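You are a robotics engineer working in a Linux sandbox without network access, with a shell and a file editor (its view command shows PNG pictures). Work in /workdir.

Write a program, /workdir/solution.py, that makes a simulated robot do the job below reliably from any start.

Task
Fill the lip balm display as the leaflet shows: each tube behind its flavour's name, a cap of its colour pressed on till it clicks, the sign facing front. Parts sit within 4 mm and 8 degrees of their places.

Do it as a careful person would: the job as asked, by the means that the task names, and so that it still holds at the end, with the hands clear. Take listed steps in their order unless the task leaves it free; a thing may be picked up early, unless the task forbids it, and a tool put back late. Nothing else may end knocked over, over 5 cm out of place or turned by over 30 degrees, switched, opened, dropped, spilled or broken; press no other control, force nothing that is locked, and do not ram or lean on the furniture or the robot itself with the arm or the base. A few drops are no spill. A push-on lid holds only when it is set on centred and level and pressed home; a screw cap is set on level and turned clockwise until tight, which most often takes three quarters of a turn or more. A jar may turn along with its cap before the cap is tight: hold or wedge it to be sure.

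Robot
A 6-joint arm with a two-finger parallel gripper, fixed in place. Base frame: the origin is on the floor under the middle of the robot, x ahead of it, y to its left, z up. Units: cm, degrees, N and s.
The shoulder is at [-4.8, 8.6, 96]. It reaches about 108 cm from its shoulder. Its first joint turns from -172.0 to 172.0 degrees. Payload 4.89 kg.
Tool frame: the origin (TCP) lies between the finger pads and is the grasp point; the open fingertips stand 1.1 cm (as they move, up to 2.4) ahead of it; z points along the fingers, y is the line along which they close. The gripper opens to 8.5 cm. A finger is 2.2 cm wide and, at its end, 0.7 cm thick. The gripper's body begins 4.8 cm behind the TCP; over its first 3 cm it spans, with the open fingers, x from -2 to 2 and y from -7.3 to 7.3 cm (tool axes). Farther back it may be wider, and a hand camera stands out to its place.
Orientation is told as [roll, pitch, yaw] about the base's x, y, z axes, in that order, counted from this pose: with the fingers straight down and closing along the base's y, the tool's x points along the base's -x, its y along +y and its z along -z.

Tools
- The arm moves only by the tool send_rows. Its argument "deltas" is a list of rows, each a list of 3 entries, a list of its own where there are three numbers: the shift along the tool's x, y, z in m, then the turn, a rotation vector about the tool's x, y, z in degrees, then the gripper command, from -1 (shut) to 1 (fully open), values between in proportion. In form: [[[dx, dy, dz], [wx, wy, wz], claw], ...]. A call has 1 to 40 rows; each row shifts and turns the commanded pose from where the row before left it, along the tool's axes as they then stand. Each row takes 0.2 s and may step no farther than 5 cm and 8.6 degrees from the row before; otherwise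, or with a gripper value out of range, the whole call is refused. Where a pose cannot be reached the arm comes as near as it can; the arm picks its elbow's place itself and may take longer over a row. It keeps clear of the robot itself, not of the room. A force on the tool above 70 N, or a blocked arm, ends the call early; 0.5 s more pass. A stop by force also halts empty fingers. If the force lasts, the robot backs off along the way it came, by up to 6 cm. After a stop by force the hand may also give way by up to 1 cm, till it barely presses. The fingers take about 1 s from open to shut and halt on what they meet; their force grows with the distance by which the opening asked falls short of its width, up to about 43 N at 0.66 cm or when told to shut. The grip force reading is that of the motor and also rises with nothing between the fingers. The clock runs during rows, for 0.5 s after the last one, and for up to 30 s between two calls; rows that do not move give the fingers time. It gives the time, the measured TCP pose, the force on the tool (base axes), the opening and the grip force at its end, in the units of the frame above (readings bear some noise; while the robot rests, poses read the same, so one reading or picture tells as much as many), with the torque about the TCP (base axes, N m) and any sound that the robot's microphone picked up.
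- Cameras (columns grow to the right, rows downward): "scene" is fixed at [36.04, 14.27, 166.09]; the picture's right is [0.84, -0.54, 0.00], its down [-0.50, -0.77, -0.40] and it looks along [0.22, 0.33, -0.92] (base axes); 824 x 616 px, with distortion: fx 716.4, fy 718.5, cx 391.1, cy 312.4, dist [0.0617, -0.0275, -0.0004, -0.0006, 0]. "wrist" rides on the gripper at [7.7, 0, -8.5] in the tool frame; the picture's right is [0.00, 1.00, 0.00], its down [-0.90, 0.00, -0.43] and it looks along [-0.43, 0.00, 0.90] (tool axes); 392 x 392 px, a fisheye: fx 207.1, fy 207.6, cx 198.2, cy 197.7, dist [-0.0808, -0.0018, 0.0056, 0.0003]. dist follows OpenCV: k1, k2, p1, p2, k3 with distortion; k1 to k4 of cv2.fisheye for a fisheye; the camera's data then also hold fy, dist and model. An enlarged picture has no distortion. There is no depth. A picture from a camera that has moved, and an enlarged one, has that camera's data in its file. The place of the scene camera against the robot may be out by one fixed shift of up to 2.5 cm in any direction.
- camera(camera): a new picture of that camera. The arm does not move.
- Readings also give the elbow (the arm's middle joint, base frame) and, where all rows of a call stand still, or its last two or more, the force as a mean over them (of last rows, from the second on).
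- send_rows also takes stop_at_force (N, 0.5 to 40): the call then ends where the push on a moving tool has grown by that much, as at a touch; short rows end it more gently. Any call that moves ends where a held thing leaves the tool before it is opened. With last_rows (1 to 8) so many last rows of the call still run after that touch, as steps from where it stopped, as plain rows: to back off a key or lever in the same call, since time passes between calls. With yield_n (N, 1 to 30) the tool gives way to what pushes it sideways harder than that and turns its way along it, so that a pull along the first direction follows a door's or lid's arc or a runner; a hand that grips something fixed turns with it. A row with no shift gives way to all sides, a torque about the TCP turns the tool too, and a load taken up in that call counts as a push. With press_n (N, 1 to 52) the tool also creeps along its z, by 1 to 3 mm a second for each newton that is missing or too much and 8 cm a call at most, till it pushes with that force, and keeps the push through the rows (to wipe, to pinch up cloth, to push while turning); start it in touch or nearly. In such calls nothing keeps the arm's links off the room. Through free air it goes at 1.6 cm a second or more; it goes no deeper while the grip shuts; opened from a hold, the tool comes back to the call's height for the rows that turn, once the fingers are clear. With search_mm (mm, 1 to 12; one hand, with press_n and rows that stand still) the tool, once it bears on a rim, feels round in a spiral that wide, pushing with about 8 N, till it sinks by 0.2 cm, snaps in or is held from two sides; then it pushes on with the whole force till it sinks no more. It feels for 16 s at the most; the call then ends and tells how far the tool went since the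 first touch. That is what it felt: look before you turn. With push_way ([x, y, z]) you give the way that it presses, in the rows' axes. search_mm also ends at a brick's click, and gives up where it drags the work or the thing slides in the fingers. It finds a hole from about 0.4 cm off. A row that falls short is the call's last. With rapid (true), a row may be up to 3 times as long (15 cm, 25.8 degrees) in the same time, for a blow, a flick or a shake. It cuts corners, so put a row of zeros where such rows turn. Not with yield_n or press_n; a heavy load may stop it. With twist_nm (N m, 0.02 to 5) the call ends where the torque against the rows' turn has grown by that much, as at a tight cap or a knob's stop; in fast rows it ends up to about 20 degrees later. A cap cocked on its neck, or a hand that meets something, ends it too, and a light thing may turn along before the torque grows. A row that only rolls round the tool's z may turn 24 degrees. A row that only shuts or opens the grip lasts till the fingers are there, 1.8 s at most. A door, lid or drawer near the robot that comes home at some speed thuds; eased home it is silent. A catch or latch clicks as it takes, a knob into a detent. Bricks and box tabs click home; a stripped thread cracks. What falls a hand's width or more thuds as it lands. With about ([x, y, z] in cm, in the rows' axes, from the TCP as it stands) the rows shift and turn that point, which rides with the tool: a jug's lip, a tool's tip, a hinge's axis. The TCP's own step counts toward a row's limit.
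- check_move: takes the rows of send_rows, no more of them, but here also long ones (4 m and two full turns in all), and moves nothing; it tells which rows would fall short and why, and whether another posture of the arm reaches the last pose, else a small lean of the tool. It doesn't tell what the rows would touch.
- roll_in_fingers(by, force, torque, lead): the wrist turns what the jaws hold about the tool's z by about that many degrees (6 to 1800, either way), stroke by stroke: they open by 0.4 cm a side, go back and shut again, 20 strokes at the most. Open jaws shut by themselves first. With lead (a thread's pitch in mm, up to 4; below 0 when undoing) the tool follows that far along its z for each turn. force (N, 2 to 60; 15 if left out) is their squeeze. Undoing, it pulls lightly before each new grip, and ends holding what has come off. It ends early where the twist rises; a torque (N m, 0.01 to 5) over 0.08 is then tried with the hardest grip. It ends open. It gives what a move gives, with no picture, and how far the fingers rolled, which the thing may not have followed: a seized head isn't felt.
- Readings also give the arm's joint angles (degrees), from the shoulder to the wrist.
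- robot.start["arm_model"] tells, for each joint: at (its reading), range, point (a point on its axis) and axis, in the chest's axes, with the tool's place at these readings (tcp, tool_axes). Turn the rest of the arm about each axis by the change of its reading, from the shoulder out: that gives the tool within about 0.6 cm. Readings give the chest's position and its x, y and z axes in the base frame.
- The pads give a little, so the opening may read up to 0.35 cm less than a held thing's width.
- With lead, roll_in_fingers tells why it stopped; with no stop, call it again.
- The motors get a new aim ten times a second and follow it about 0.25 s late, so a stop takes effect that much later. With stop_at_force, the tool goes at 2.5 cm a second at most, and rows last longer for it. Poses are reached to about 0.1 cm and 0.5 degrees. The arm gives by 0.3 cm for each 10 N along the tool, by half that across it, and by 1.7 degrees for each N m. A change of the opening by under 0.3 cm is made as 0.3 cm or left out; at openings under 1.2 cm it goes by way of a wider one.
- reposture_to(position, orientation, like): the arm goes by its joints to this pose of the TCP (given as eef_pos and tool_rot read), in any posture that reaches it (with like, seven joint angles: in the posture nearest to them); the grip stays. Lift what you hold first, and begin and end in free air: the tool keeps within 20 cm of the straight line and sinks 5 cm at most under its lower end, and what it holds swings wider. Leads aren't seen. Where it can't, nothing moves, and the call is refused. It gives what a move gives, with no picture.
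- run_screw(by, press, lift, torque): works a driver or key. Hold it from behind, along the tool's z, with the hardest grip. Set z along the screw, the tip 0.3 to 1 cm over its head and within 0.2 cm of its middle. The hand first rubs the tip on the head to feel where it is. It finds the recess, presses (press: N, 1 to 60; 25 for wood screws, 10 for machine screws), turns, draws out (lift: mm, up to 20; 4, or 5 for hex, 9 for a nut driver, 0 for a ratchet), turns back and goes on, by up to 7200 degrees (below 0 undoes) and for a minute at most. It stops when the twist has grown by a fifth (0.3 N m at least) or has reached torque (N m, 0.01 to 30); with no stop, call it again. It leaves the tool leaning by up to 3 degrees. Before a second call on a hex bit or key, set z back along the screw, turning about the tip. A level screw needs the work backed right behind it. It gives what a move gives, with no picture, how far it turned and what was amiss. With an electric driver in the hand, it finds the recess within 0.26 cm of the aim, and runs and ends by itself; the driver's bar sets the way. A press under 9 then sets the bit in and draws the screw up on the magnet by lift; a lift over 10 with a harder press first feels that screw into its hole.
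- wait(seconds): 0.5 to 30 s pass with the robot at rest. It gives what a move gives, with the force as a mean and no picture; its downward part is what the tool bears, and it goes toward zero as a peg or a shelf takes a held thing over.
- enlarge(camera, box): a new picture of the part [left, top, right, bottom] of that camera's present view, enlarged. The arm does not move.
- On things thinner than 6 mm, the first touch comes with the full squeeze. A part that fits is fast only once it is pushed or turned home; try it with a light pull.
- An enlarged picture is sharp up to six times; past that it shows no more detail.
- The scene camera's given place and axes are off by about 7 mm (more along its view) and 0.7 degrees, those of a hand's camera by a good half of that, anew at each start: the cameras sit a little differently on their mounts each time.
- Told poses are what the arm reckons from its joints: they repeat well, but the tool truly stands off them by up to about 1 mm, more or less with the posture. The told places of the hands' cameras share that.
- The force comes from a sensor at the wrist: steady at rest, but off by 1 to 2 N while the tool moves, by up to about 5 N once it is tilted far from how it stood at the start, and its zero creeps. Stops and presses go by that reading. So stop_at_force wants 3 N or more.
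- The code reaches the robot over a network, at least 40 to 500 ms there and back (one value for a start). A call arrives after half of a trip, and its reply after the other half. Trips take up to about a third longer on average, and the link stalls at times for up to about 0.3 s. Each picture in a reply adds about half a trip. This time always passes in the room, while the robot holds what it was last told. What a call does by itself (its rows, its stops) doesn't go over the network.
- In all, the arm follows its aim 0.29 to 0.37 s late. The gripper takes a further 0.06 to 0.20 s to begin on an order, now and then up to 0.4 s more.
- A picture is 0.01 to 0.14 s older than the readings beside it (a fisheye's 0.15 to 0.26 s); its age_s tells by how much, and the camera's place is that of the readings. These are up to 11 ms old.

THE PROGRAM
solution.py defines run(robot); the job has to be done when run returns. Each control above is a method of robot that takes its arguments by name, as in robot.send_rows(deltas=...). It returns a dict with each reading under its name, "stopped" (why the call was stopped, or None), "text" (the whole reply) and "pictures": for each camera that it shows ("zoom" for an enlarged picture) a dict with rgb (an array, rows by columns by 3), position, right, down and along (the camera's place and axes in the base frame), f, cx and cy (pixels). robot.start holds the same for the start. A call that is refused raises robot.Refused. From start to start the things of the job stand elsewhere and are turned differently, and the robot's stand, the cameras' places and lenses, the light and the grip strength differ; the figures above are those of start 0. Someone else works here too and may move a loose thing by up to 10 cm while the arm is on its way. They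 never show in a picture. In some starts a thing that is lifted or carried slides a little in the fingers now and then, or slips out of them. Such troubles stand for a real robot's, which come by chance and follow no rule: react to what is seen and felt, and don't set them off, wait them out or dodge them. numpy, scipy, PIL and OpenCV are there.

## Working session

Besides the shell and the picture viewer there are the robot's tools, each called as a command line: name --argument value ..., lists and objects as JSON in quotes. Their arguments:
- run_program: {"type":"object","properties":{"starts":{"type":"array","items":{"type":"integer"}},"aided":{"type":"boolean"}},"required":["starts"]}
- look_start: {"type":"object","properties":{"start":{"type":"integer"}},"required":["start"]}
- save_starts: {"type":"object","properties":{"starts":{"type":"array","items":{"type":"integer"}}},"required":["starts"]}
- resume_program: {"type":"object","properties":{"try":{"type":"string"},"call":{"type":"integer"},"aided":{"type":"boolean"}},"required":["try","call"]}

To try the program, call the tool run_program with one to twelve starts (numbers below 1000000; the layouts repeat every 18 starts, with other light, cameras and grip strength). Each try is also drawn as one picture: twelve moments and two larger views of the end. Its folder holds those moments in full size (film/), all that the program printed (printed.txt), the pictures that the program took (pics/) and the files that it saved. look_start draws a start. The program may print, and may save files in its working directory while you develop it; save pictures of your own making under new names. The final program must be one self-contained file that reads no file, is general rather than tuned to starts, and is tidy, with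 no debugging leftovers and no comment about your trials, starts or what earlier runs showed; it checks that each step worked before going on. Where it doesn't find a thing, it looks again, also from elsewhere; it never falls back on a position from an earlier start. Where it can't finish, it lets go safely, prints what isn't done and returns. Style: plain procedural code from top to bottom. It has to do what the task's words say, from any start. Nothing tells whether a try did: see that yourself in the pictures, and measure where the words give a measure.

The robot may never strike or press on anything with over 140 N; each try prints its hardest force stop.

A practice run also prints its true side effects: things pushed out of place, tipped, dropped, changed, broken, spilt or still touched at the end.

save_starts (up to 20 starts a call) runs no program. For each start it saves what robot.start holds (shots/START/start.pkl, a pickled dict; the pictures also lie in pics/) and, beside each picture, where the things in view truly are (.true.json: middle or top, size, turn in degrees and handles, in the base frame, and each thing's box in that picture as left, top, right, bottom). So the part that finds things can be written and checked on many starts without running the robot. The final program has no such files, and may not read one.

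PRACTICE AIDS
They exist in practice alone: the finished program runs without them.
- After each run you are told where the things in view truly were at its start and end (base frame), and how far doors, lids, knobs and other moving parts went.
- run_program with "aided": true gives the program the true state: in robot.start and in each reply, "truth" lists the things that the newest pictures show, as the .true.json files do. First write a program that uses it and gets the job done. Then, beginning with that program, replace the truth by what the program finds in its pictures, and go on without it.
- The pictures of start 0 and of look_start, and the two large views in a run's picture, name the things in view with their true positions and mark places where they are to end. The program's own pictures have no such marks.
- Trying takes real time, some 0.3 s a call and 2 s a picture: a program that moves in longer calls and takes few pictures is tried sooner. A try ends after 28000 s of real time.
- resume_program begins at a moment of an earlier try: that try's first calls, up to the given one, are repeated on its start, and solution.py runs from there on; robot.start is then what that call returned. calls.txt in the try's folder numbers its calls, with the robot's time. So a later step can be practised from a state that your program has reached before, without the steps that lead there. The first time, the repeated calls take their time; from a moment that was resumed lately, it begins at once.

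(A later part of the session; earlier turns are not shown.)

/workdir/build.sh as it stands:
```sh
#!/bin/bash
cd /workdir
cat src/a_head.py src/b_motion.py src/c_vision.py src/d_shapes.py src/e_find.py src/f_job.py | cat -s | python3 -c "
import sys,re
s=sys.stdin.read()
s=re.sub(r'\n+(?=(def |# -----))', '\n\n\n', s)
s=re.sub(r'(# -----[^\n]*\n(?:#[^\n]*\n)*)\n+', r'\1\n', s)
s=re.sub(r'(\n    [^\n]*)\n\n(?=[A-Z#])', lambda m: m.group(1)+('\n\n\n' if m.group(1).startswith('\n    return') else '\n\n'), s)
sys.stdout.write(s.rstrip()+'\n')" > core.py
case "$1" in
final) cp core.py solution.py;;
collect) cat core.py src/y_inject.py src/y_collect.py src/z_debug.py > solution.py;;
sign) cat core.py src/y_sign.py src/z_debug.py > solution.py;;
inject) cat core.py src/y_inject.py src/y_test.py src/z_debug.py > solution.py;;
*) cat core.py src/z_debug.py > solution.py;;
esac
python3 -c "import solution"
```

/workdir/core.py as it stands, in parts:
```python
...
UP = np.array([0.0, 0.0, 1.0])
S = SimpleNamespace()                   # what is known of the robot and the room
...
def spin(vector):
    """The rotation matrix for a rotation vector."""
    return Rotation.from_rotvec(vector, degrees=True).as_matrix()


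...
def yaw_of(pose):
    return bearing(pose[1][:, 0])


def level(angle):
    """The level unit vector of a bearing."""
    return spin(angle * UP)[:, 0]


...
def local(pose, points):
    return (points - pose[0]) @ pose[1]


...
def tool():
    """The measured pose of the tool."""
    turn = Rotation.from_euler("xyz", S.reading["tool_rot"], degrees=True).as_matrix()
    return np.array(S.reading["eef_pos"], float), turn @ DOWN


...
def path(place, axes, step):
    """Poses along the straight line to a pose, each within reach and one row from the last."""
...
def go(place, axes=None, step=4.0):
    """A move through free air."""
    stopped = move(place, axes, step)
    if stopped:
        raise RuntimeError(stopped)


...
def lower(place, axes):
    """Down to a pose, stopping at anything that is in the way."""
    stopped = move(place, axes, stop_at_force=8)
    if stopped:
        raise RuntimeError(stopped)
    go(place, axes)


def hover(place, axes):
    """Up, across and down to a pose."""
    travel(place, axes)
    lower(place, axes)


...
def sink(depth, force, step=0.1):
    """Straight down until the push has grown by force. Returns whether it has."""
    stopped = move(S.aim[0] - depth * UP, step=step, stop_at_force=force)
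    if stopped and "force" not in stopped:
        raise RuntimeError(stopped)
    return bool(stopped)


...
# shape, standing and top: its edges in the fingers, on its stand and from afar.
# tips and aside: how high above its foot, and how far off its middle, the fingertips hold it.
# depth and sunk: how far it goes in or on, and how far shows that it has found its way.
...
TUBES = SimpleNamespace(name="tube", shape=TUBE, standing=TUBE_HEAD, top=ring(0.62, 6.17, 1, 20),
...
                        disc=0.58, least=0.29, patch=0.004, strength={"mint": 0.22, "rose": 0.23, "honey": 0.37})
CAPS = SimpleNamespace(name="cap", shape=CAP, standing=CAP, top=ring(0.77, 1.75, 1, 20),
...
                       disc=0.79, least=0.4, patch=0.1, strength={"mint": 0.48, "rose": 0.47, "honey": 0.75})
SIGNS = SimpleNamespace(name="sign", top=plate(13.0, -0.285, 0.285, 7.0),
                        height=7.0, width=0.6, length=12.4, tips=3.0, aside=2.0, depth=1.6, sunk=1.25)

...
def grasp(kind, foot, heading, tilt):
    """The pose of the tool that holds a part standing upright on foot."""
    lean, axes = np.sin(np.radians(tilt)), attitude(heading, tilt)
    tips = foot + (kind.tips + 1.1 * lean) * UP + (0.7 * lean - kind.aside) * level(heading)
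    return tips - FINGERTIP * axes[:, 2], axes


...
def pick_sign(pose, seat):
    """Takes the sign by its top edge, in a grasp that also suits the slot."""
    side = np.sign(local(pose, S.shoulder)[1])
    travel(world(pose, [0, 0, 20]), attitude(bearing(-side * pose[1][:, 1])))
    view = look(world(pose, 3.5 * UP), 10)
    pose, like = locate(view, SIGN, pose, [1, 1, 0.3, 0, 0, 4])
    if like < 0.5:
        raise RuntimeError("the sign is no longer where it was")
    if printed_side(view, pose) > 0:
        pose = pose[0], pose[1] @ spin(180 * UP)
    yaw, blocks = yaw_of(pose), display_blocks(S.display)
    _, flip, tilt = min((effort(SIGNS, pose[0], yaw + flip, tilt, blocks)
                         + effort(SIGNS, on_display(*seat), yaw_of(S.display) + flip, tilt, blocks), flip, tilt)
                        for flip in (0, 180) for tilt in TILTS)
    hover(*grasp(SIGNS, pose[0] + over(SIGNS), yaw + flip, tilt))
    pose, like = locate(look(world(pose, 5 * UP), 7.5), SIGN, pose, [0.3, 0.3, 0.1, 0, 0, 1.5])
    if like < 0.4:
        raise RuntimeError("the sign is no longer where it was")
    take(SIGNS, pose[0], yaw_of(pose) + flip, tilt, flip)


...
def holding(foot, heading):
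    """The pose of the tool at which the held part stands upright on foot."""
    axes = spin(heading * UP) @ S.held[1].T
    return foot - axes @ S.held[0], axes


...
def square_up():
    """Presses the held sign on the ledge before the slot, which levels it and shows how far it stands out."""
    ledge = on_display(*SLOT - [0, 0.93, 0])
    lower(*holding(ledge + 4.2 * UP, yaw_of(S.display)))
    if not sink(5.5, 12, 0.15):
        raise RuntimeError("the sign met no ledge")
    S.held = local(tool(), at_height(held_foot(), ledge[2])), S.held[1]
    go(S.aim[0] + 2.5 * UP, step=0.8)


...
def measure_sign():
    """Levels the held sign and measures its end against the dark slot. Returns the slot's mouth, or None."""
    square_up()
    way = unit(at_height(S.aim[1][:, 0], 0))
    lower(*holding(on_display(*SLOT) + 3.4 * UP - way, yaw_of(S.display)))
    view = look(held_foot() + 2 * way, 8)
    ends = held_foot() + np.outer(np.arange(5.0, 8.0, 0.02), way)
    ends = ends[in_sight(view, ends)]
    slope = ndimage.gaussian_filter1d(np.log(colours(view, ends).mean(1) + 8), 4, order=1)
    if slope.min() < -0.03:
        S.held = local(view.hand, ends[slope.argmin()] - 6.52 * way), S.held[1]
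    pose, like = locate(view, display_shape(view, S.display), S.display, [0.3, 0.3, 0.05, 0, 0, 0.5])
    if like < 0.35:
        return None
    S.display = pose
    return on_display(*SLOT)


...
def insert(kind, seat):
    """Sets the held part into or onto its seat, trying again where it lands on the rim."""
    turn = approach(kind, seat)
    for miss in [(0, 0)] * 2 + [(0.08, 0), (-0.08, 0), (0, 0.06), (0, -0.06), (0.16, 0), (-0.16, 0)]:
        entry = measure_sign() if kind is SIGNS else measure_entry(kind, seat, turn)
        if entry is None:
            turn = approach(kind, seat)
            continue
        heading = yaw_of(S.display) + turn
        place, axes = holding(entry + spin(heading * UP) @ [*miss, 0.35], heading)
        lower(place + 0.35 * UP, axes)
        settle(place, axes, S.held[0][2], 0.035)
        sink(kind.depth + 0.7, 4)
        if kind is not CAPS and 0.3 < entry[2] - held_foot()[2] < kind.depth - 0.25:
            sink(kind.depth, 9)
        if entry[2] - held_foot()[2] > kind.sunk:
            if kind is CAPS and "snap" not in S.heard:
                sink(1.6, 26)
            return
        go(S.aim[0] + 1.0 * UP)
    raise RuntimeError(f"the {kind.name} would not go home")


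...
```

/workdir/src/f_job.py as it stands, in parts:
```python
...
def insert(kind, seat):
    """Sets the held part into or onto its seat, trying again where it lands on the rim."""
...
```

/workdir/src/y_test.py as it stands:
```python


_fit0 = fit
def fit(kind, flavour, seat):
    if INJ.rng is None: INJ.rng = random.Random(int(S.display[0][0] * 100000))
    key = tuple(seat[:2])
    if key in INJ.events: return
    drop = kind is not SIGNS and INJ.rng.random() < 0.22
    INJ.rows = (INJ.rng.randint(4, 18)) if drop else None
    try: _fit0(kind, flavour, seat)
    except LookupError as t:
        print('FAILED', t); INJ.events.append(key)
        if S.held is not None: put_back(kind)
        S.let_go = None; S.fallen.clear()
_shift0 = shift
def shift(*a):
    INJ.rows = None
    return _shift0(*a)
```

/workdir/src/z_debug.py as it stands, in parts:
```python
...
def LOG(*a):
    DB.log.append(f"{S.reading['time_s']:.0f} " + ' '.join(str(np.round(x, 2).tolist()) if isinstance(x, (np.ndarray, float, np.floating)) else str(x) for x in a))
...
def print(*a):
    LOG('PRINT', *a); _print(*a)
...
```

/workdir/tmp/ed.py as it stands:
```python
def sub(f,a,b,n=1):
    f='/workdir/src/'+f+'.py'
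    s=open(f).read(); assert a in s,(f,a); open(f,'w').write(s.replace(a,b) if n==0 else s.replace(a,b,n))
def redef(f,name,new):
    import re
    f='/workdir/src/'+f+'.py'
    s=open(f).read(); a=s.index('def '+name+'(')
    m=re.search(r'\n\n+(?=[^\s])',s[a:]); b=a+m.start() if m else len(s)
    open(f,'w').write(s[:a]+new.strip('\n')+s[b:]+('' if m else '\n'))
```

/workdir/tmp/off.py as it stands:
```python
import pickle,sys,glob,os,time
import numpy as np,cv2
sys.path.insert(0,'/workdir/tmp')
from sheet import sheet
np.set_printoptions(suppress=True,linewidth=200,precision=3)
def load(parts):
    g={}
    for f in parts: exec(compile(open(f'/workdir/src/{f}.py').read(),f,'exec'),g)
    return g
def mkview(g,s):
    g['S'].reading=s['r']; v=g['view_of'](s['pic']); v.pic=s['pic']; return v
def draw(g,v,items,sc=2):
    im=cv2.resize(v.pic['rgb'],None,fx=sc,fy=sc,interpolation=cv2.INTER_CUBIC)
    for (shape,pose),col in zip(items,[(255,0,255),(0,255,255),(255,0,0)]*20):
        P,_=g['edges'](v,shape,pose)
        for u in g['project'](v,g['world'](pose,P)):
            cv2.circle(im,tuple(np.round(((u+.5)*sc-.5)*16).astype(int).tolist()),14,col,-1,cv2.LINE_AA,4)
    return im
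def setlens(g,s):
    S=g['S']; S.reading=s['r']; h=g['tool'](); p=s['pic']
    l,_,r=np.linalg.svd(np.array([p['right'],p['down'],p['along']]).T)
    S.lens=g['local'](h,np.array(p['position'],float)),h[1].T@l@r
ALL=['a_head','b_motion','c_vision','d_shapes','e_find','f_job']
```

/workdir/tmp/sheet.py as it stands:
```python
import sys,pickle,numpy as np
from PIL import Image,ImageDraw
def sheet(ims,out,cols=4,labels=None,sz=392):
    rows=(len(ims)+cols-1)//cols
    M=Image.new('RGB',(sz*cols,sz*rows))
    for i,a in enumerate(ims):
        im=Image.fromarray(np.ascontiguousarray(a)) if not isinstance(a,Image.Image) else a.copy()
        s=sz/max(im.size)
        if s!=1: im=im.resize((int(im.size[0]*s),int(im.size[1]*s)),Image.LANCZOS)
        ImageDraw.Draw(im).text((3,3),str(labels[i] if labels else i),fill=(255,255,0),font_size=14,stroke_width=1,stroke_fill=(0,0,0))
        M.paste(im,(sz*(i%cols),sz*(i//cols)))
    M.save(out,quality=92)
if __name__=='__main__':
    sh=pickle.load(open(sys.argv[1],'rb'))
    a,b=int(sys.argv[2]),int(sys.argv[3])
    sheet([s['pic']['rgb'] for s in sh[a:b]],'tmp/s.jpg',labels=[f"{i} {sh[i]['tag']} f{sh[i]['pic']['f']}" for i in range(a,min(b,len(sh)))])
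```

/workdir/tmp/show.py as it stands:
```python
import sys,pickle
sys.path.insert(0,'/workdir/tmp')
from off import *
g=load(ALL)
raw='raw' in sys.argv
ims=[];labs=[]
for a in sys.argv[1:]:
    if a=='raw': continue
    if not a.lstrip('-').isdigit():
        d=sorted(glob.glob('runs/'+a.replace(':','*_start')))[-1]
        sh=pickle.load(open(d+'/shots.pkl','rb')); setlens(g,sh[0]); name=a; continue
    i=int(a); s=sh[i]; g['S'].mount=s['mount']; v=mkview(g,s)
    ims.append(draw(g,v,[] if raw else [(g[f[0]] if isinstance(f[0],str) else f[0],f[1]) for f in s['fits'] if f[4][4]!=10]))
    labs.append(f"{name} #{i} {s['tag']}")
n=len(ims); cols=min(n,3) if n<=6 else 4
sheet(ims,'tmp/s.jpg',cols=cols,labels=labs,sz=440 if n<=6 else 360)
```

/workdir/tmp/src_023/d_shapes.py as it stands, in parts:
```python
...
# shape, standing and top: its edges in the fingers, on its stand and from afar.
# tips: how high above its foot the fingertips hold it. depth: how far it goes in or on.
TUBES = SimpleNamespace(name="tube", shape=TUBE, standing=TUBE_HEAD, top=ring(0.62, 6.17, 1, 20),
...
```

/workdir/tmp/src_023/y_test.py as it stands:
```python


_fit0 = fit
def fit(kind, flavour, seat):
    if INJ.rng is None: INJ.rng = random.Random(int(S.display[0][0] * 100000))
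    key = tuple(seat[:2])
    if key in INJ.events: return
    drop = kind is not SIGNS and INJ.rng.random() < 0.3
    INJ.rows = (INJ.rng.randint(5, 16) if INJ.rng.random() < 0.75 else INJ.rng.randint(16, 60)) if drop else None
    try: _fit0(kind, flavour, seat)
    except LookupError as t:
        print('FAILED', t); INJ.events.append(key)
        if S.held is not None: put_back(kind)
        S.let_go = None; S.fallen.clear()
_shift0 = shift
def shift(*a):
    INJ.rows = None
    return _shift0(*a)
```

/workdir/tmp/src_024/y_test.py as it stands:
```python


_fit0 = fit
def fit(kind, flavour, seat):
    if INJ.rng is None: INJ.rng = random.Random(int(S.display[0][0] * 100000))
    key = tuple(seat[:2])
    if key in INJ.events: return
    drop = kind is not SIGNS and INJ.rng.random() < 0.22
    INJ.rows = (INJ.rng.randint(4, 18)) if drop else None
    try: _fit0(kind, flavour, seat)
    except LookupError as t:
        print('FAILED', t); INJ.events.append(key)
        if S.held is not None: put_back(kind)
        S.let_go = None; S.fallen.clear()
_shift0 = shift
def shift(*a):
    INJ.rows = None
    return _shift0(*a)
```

```bash
cd /workdir && for s in 9008 9003; do echo == $s; tail -n +16 runs/029_start$s/log.txt | grep -v settle | head -42 | cut -c1-190 | sed 's/ T \[.*\] open/ open/'; done
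```

```text
== 9008
56   took [85.06, 16.83, 74.3] head 61.37 tilt 0 open 0.6 36.5
60   #14 locate_display ? like 0.82 at [71.33, 39.87, 73.93] d [-0.42, -0.81, 0.02] rot [0.0, 0.0, 4.5]
72   sink 5.5 12 False z 86.38 foot [76.63, 39.27, 81.1] F [4.3, 0.1, 0.7] open 0.6 
72 PRINT Trying again: the sign met no ledge.
76   #15 locate_display ? like 0.22 at [71.98, 40.47, 74.01] d [-0.68, 0.56, 0.08] rot [0.0, 0.0, -2.4]
79   #17 locate_display ? like 0.8 at [68.27, 40.53, 73.86] d [-0.19, -0.04, -0.05] rot [0.0, 0.0, -0.4]
83   #18 locate_display ? like 0.69 at [68.28, 40.58, 73.81] d [-0.06, 0.0, -0.05] rot [0.0, 0.0, 0.1]
85 PRINT Trying again: stopped in row 1: the force on the tool changed by as much as was asked; the commanded pose now lies on the row's line, as far along as the tool got.
89   #19 locate_display ? like 0.63 at [68.36, 40.52, 73.89] d [0.06, 0.09, 0.08] rot [0.0, 0.0, 0.0]
91 PRINT Trying again: stopped in row 1: the force on the tool changed by as much as was asked; the commanded pose now lies on the row's line, as far along as the tool got.
95   #20 locate_display ? like 0.64 at [68.16, 40.57, 73.84] d [-0.03, -0.2, -0.05] rot [0.0, 0.0, 0.2]
96 PRINT Trying again: stopped in row 1: the force on the tool changed by as much as was asked; the commanded pose now lies on the row's line, as far along as the tool got.
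100   #21 locate_display ? like 0.62 at [68.12, 40.63, 73.85] d [-0.05, -0.05, 0.01] rot [0.0, 0.0, -0.1]
102 PRINT Trying again: stopped in row 1: the force on the tool changed by as much as was asked; the commanded pose now lies on the row's line, as far along as the tool got.
106   #22 locate_display ? like 0.64 at [67.93, 40.64, 73.85] d [0.01, -0.19, -0.01] rot [0.0, 0.0, 0.2]
108 PRINT Trying again: stopped in row 1: the force on the tool changed by as much as was asked; the commanded pose now lies on the row's line, as far along as the tool got.
112   #23 locate_display ? like 0.64 at [67.78, 40.66, 73.87] d [0.0, -0.14, 0.02] rot [0.0, 0.0, 0.2]
114 PRINT Trying again: stopped in row 1: the force on the tool changed by as much as was asked; the commanded pose now lies on the row's line, as far along as the tool got.
118   #24 locate_display ? like 0.61 at [67.83, 40.63, 73.93] d [0.03, 0.05, 0.05] rot [0.0, 0.0, -0.0]
120 PRINT Trying again: stopped in row 1: the force on the tool changed by as much as was asked; the commanded pose now lies on the row's line, as far along as the tool got.
124   #25 locate_display ? like 0.62 at [67.63, 40.72, 73.86] d [-0.07, -0.2, -0.06] rot [0.0, 0.0, 0.2]
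126 PRINT Trying again: stopped in row 1: the force on the tool changed by as much as was asked; the commanded pose now lies on the row's line, as far along as the tool got.
130   #26 locate_display ? like 0.62 at [67.57, 40.7, 73.84] d [0.03, -0.06, -0.02] rot [0.0, 0.0, 0.0]
132 PRINT Trying again: stopped in row 1: the force on the tool changed by as much as was asked; the commanded pose now lies on the row's line, as far along as the tool got.
133 PRINT Stopped: the display sign could not be seated. Not done: display sign at [0.  6.6]
141 PRINT The hand could not be taken clear: stopped in row 2: the force on the tool changed by as much as was asked; the commanded pose now lies on the row's line, as far along as the tool 
== 9003
71   #13 locate_display ? like 0.66 at [62.29, 34.63, 74.09] d [-0.02, -0.01, 0.02] rot [0.0, 0.0, 0.1]
83   sink 5.5 12 True z 87.78 foot [61.82, 28.92, 82.47] F [-0.3, 0.4, 0.7] open 0.6 
85   squared [-2.04, 0.0, 5.19]
88   #14 measure_sign ? like 0.73 at [62.27, 34.64, 74.08] d [0.02, -0.01, -0.0] rot [0.0, 0.0, -0.0]
88   FAULT turn 7
88   held sign [-0.87, 0.0, 5.4] [('display sign', [-1.9, 0.0, 1.8], 0)]
102   sink 2.3 4 True z 86.75 foot [61.68, 28.11, 81.5] F [0.2, 0.3, 1.1] open 0.6 
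104   sink 1.6 9 True z 86.77 foot [61.69, 28.12, 81.52] F [0.3, 0.9, 1.5] open 0.6 
111   #15 locate_display ? like 0.74 at [62.29, 34.61, 74.05] d [-0.03, 0.03, -0.03] rot [0.0, 0.0, -0.1]
111   #16 sign_in_slot SIGN like 0.8 at [62.74, 27.77, 81.74] d [-1.13, 0.16, 0.39] rot [1.1, 7.4, -0.4]
124   sink 3.8 8 True z 91.15 foot  F [0.2, 0.5, 1.1] open 0.0 
128   pressed 
130   #17 locate_display ? like 0.74 at [62.27, 34.63, 74.04] d [0.03, -0.01, -0.01] rot [0.0, 0.0, -0.0]
130   #18 sign_in_slot SIGN like 0.79 at [62.71, 27.78, 81.76] d [-1.13, 0.16, 0.42] rot [1.2, 7.4, -0.4]
130   secure False 
134   #19 locate_display ? like 0.73 at [62.26, 34.63, 74.05] d [0.01, -0.0, 0.0] rot [0.0, 0.0, 0.0]
134   #20 sign_in_slot SIGN like 0.8 at [62.71, 27.79, 81.74] d [-1.14, 0.16, 0.4] rot [1.1, 7.4, -0.4]
141   #21 pick_sign SIGN like 0.75 at [62.76, 27.93, 81.58] d [-0.01, -0.15, -0.16] rot [-0.0, 0.0, 0.3]
148   #22 pick_sign SIGN like 0.83 at [62.83, 27.81, 81.73] d [-0.1, 0.12, 0.13] rot [0.0, -0.0, -0.1]
157   sink 6.06 8 False z 87.07 foot  F [0.0, -0.1, 0.4] open 2.8 
162   took [62.83, 27.81, 81.73] head 354.13 tilt 0 open 0.6 24.1
166   #23 locate_display ? like 0.71 at [62.28, 34.62, 74.11] d [-0.02, 0.0, 0.06] rot [0.0, 0.0, 0.1]
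177   sink 5.5 12 True z 87.87 foot [61.86, 29.06, 82.53] F [0.5, 0.6, 1.4] open 0.6 
179   squared [-1.98, 0.0, 5.25]
182   #24 measure_sign ? like 0.69 at [62.3, 34.6, 74.14] d [-0.02, 0.02, 0.03] rot [0.0, 0.0, -0.1]
182   held sign [-1.52, 0.0, 5.26] [('display sign', [-1.4, 0.1, 1.9], 0)]
195   sink 2.3 4 True z 86.27 foot [61.67, 28.06, 81.01] F [0.0, 0.5, 0.7] open 0.6 
203   #25 locate_display ? like 0.7 at [62.28, 34.6, 74.04] d [0.02, 0.01, -0.09] rot [0.0, 0.0, -0.0]
203   #26 sign_in_slot SIGN like 0.82 at [61.62, 27.85, 80.91] d [-0.03, 0.19, -0.43] rot [1.3, 0.1, 0.5]
203   secure True 
203   -> None
```

```bash
cd /workdir && head -16 runs/029_start9008/log.txt | cut -c1-170; python3 tmp/show.py 029:9008 13 14 15 16 17 18
```

```text
2   #2 locate_display ? like 0.84 at [71.77, 39.34, 74.21] d [-0.04, -0.08, 0.34] rot [0.0, 0.0, -0.3]
7   #3 calibrate DISPLAY like 0.85 at [71.75, 39.26, 74.19] d [0.08, -0.0, -0.02] rot [0.0, 0.0, 0.1]
11   #4 calibrate DISPLAY like 0.81 at [72.05, 38.89, 74.1] d [0.38, 0.37, -0.11] rot [0.0, 0.0, 0.1]
16   #5 calibrate DISPLAY like 0.78 at [71.82, 39.57, 74.03] d [-0.24, 0.0, -0.18] rot [0.0, 0.0, 0.1]
20   #6 calibrate DISPLAY like 0.76 at [71.65, 39.12, 73.99] d [0.23, -0.07, -0.21] rot [0.0, 0.0, 0.1]
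23   #7 calibrate DISPLAY like 0.76 at [71.72, 39.37, 74.29] d [-0.02, -0.05, 0.08] rot [0.0, 0.0, -0.1]
26   #8 centre_on_fingers ? like 0.81 at [63.96, 41.1, 92.21] d [-0.0, 0.06, 0.0] rot [0.0, 0.0, 0.0]
26   mount [-0.42, 0.13, 0.26, 0.32, -0.42, 0.0]
26 == sd7
29   #10 find_sign SIGN_IN_REST like 0.32 at [103.47, 42.42, 74.17] d [1.21, 0.1, -0.24] rot [0.0, 0.0, 0.1]
29   #11 find_sign SIGN_IN_REST like 0.66 at [84.97, 16.62, 74.19] d [0.02, -0.63, -0.21] rot [0.0, 0.0, -0.1]
34   #12 pick_sign SIGN like 0.87 at [84.99, 16.76, 74.16] d [0.13, 0.05, -0.04] rot [0.0, 0.0, 0.1]
42   #13 pick_sign SIGN like 0.87 at [85.06, 16.83, 74.3] d [-0.1, 0.03, 0.14] rot [0.0, 0.0, -0.2]
47   settle [-0.07, -0.03, -0.05] [0.09, -0.05, -0.17] stretch 69.81
51   sink 6.01 8 False z 79.57 foot  F [0.0, -0.1, 0.1] T [-0.01, -0.02, 0.0] open 2.84 
56   took [85.06, 16.83, 74.3] head 61.37 tilt 0 open 0.6 36.5
```

View /workdir/tmp/s.jpg

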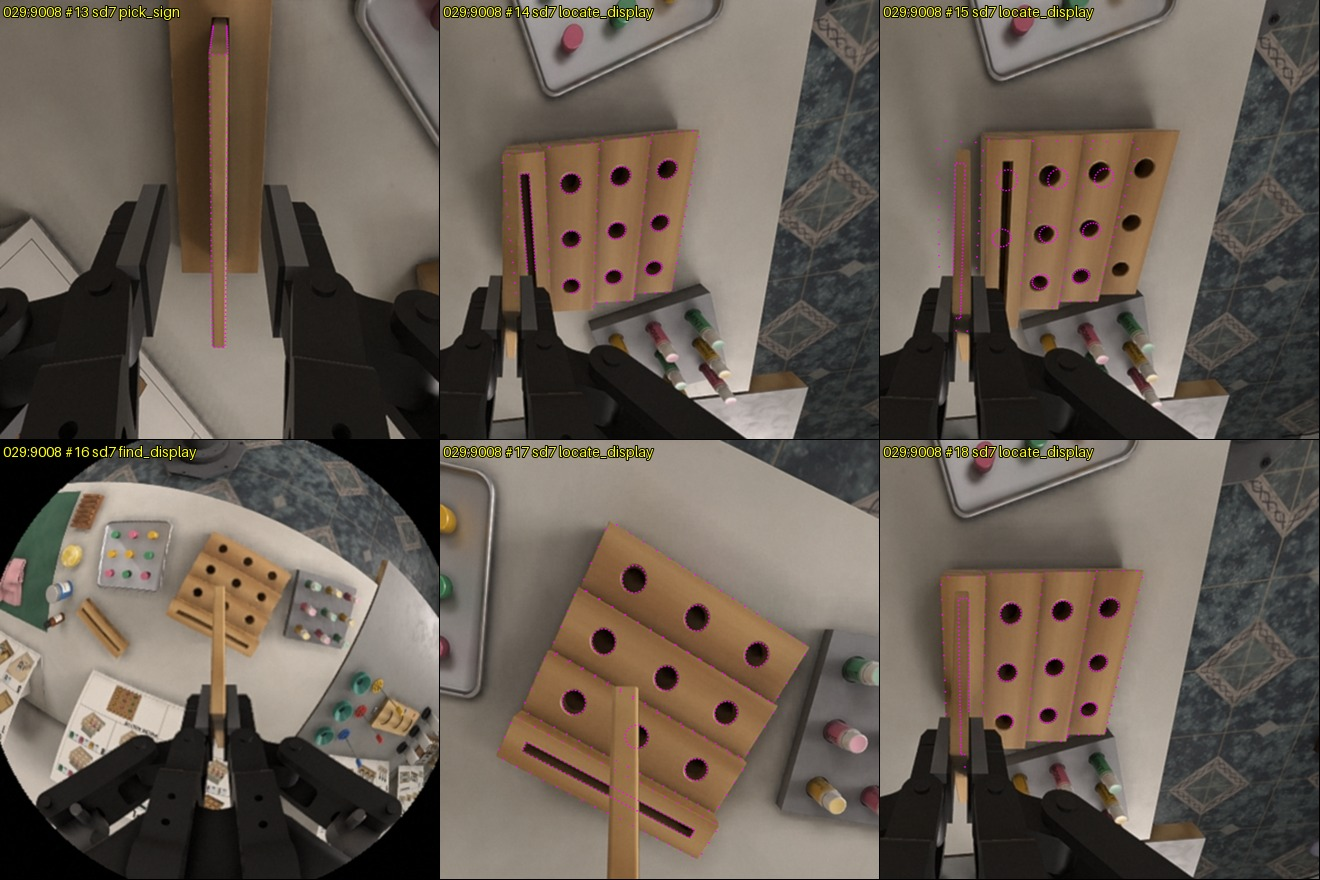

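View /workdir/runs/029_start9008/film.png

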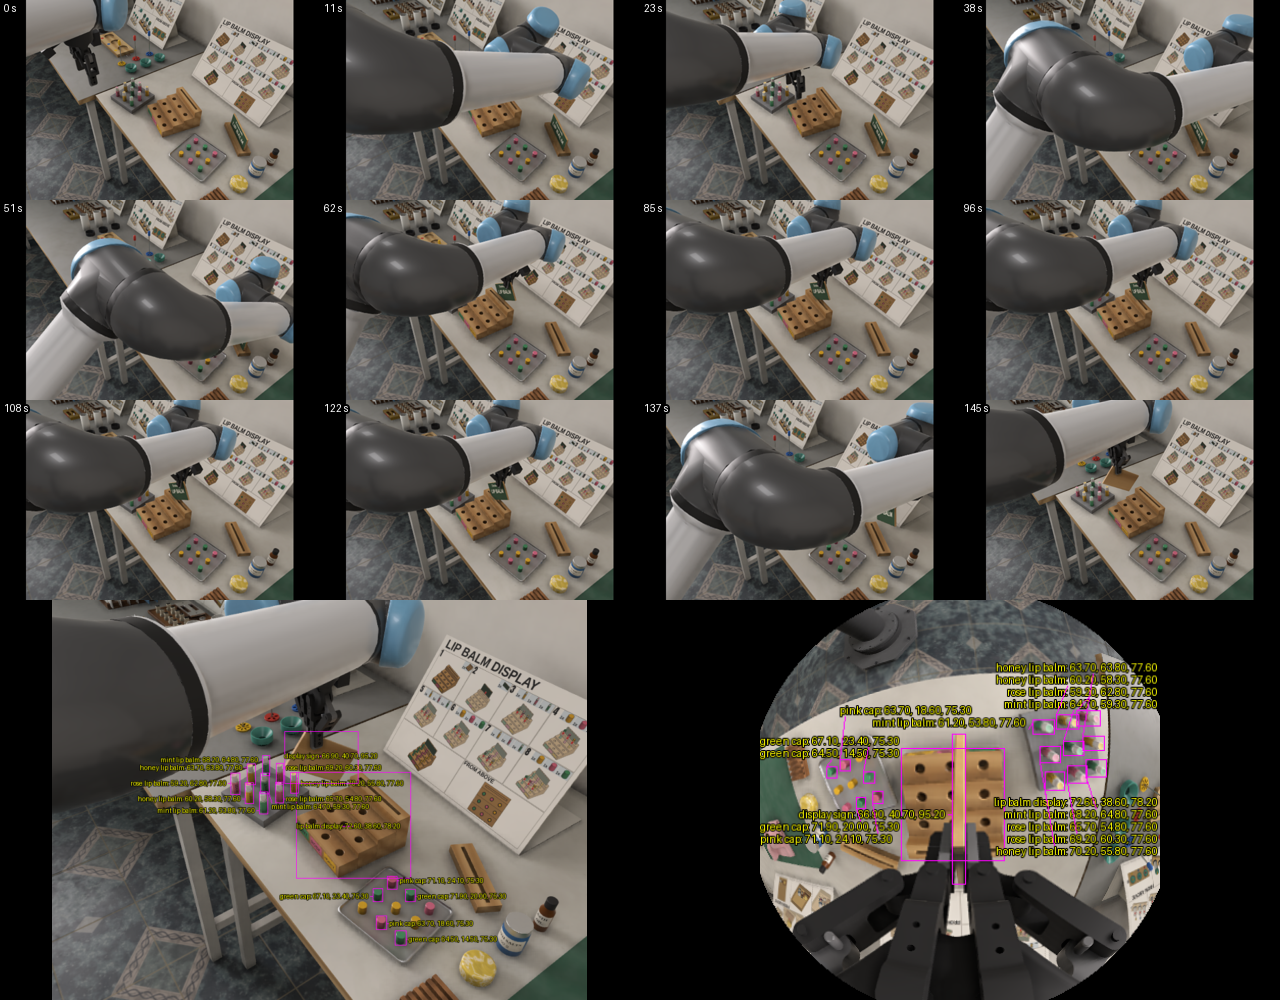

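```bash
cd /workdir && cat > tmp/sg4.py <<'EOF'
import sys,pickle
sys.path.insert(0,'/workdir/tmp')
from off import *
g=load(ALL); globals().update({k:v for k,v in g.items() if not k.startswith('__')})
for d in sys.argv[1:]:
    sh=pickle.load(open(d+'/shots.pkl','rb'))
    for i,s in enumerate(sh[:22]):
        t=[x for x in s['truth'] or [] if x['name']=='display sign']
        if not t or i<13: continue
        S.reading=s['r']; h=tool()
        print(d[5:],i,s['tag'],'t',s['r']['time_s'],'local',np.round(local(h,np.array(t[0]['centre'])),1),{k:v for k,v in t[0].items() if k in('tilt','yaw','size')},'tcp z',round(h[0][2],1),'T',np.round(np.array(s['r']['ft_torque'])@h[1],3))
EOF
python3 tmp/sg4.py runs/029_start9008 | head -12; cat runs/029_start9008/calls.txt | sed -n 36,56p | cut -c1-200; cat tmp/nat.py | head -30
```

```text
029_start9008 13 sd7 pick_sign t 42.3 local [-2.1  0.2  7.7] {'size': [13.0, 0.6, 7.0], 'yaw': -118.0, 'tilt': 0} tcp z 85.7 T [0.014 0.026 0.   ]
029_start9008 14 sd7 locate_display t 60.1 local [-1.5 -0.   5.6] {'size': [13.0, 0.6, 7.0], 'yaw': -105.0, 'tilt': 37} tcp z 94.5 T [0.557 0.019 0.222]
029_start9008 15 sd7 locate_display t 76.0 local [-1.5  0.1  5.6] {'size': [13.0, 0.6, 7.0], 'yaw': -98.0, 'tilt': 37} tcp z 94.5 T [ 0.055 -0.038 -0.   ]
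029_start9008 16 sd7 find_display t 78.9 local [-1.3  0.2  5.6] {'size': [13.0, 0.6, 7.0], 'yaw': -159.0, 'tilt': 37} tcp z 109.9 T [ 0.021  0.03  -0.01 ]
029_start9008 17 sd7 locate_display t 78.9 local [-1.3  0.2  5.6] {'size': [13.0, 0.6, 7.0], 'yaw': -159.0, 'tilt': 37} tcp z 109.9 T [ 0.021  0.03  -0.01 ]
029_start9008 18 sd7 locate_display t 82.8 local [-1.4  0.1  5.6] {'size': [13.0, 0.6, 7.0], 'yaw': -98.0, 'tilt': 37} tcp z 94.6 T [-0.054 -0.023 -0.   ]
029_start9008 19 sd7 locate_display t 88.8 local [-1.5  0.1  5.6] {'size': [13.0, 0.6, 7.0], 'yaw': -97.0, 'tilt': 37} tcp z 94.4 T [ 0.298 -0.03   0.091]
029_start9008 20 sd7 locate_display t 94.6 local [-1.5  0.1  5.6] {'size': [13.0, 0.6, 7.0], 'yaw': -97.0, 'tilt': 37} tcp z 94.4 T [0.112 0.005 0.05 ]
029_start9008 21 sd7 locate_display t 100.5 local [-1.4  0.1  5.6] {'size': [13.0, 0.6, 7.0], 'yaw': -97.0, 'tilt': 37} tcp z 94.5 T [ 0.247 -0.041  0.07 ]
36 60.1 s enlarge
37 62.2 s send_rows
38 63.5 s send_rows
39 71.5 s send_rows
40 73.0 s send_rows
41 74.7 s send_rows
42 76.0 s send_rows
43 76.1 s enlarge
44 78.9 s send_rows
45 78.9 s camera
46 79.9 s enlarge
47 82.8 s send_rows
48 82.9 s enlarge
49 84.8 s send_rows
50 86.2 s send_rows
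51 87.5 s send_rows
52 88.8 s send_rows
53 88.9 s enlarge
54 90.6 s send_rows
55 92.1 s send_rows
56 93.4 s send_rows
import sys,glob,re,os
n=0
for d in sorted(glob.glob('runs/*')):
    if not os.path.exists(d+'/log.txt') or d[5:8]<(sys.argv[1] if len(sys.argv)>1 else '0'): continue
    step='';k=0;out=[];t0=0
    for l in open(d+'/log.txt'):
        if '== ' in l: step=l.split('== ')[1].strip()
        if ' took ' in l: k+=1; t0=int(l.split()[0])
        if '!!send' in l and 'left the tool; the' in l: out.append(f'OUT {step} lift{k} +{int(l.split()[0])-t0}s')
        m=re.search(r'measure_held .* d (\[[^\]]*\]) rot (\[[^\]]*\])',l)
        m=re.search(r' held (\[[^\]]*\]) (\[[^\]]*\])',l)
        if m and step[0]!='s':
            p,r=eval(m.group(1)),eval(m.group(2))
            if abs(r[1])>1.5: out.append(f'slide {step} lift{k} rot {r[1]} {p}')
            elif step[0]=='t' and p[2]>6.2 or step[0]=='c' and p[2]>3.45: out.append(f'slide {step} lift{k} {p}')
        if 'locate_display' in l and float(l.split('like ')[1].split()[0])<0.38 and step: out.append(f'display? {step}')
    n+=k>=15
    if out: print(d[5:],k,out[:5])
print(n,'long runs')
```

```bash
cd /workdir && python3 tmp/nat.py 010 | cut -c1-260 | head -50; grep -l "left the tool" runs/*/printed.txt | head -20
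```

```text
010_start25 11 ['slide tm3 lift2 rot 2.2 [-0.26, 0.11, 6.36]', 'slide tr3 lift3 rot 2.0 [-0.27, 0.1, 6.26]', 'slide th3 lift4 rot 2.2 [-0.32, 0.12, 6.17]', 'slide tm-2 lift8 rot 2.1 [-0.29, 0.11, 6.27]', 'slide th-2 lift10 rot 2.4 [-0.42, 0.11, 6.4]']
014_start133 15 ['OUT tr-2 lift9 +4s', 'slide tm-6 lift15 [0.04, -0.01, 6.87]']
016_start202 16 ['OUT th3 lift4 +4s', 'slide th3 lift5 [1.47, -0.01, 7.84]']
017_start18 17 ['slide tr3 lift4 rot 5.7 [-0.42, -0.01, 5.16]', 'slide tr3 lift4 rot 6.0 [-0.45, -0.01, 5.21]', 'slide tr3 lift4 rot 6.3 [-0.47, -0.01, 5.26]', 'slide tr3 lift4 rot 6.3 [-0.47, -0.01, 5.27]', 'slide tr3 lift4 rot 6.3 [-0.47, -0.01, 5.27]']
019_start110 23 ['slide tm-2 lift10 [-0.12, 0.01, 6.67]']
020_start110 21 ['OUT sd7 lift1 +2s']
020_start116 6 ['OUT sd7 lift1 +7s', 'display? sd7']
020_start19 21 ['slide tm3 lift2 [0.07, -0.03, 8.04]', 'display? th-2']
024_start30 20 ['slide tr-6 lift16 [-0.1, -0.01, 8.07]']
029_start9008 1 ['display? sd7']
88 long runs
runs/007_start4/printed.txt
runs/014_start133/printed.txt
runs/016_start202/printed.txt
runs/017_start18/printed.txt
runs/017_start24/printed.txt
runs/019_start110/printed.txt
runs/019_start19/printed.txt
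runs/019_start22/printed.txt
runs/019_start25/printed.txt
runs/020_start110/printed.txt
runs/020_start116/printed.txt
runs/020_start19/printed.txt
runs/020_start22/printed.txt
runs/024_start27/printed.txt
runs/024_start28/printed.txt
runs/024_start29/printed.txt
runs/024_start30/printed.txt
```

```bash
cd /workdir && grep -n "aside" src/*.py | grep -v "^src/c_vision\|overlook\|for aside" | cut -c1-170
cat > tmp/e1.py <<'EOF'
import sys; sys.path.insert(0,'/workdir/tmp')
from ed import *
sub('f_job','(0.7 * lean - kind.aside) * level(heading)','0.7 * lean * level(heading)')
sub('d_shapes','# tips and aside: how high above its foot, and how far off its middle, the fingertips hold it.','# tips: how high above its foot the fingertips hold it.')
sub('d_shapes','tips=3.2, aside=0.0,','tips=3.2,')
sub('d_shapes','tips=0.45, aside=0.0,','tips=0.45,')
sub('d_shapes','tips=3.0, aside=2.0,','tips=2.4,')
sub('f_job','''    lower(*holding(ledge + 4.2 * UP, yaw_of(S.display)))
    if not sink(5.5, 12, 0.15):''','''    hover(*holding(ledge + 6.8 * UP, yaw_of(S.display)))
    if not sink(8.0, 12, 0.15):''')
sub('f_job','np.arange(5.0, 8.0, 0.02)','np.arange(5.3, 7.7, 0.02)')
sub('f_job','''        go(S.aim[0] + 1.0 * UP)
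    raise RuntimeError(f"the {kind.name} would not go home")''','''        go(S.aim[0] + (kind.sunk + 0.6) * UP)
    raise RuntimeError(f"the {kind.name} would not go home")''')
sub('f_job','"""Takes the sign by its top edge, in a grasp','"""Takes the sign over its middle, in a grasp')
EOF
python3 tmp/e1.py
cat > src/y_sign.py <<'EOF'


# ======== practice only: the first step alone, with faults on purpose
_steps0 = leaflet_steps
def leaflet_steps(flavours):
    return _steps0(flavours)[:1]
MODE = SimpleNamespace(n=0, k=None)
def _turned(deg):
    R, c = spin([0, deg, 0]), np.array([0, 0, 1.0])
    S.held = c + R @ (S.held[0] - c), R @ S.held[1]
    LOG('  FAULT turn', deg)
_take0 = take
def take(kind, foot, *a):
    MODE.n += 1
    k = int(abs(S.display[0][0]) * 100000) % 4
    up = [0, 2, 3.5, 3][k] if MODE.n == 1 else 0
    LOG('  FAULT up', up)
    _take0(kind, foot + up * UP, *a)
    if MODE.n == 1 and k in (1, 3): _turned(10 if k == 1 else -10)
EOF
./build.sh sign; awk 'length>118' core.py
```

```text
src/d_shapes.py:31:# tips and aside: how high above its foot, and how far off its middle, the fingertips hold it.
src/d_shapes.py:36:                        height=6.2, width=1.55, length=0.0, tips=3.2, aside=0.0, depth=2.0, sunk=1.0,
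src/d_shapes.py:39:                       height=1.8, width=1.55, length=0.0, tips=0.45, aside=0.0, depth=1.3, sunk=0.65,
src/d_shapes.py:42:                        height=7.0, width=0.6, length=12.4, tips=3.0, aside=2.0, depth=1.6, sunk=1.25)
src/f_job.py:51:    away = at_height(middle + aside * level(heading + 90) - S.shoulder, 0)
src/f_job.py:184:    heading, aside = outward(S.display[0]), (0, 14, -14)[attempt]
src/f_job.py:209:    tips = foot + (kind.tips + 1.1 * lean) * UP + (0.7 * lean - kind.aside) * level(heading)
```

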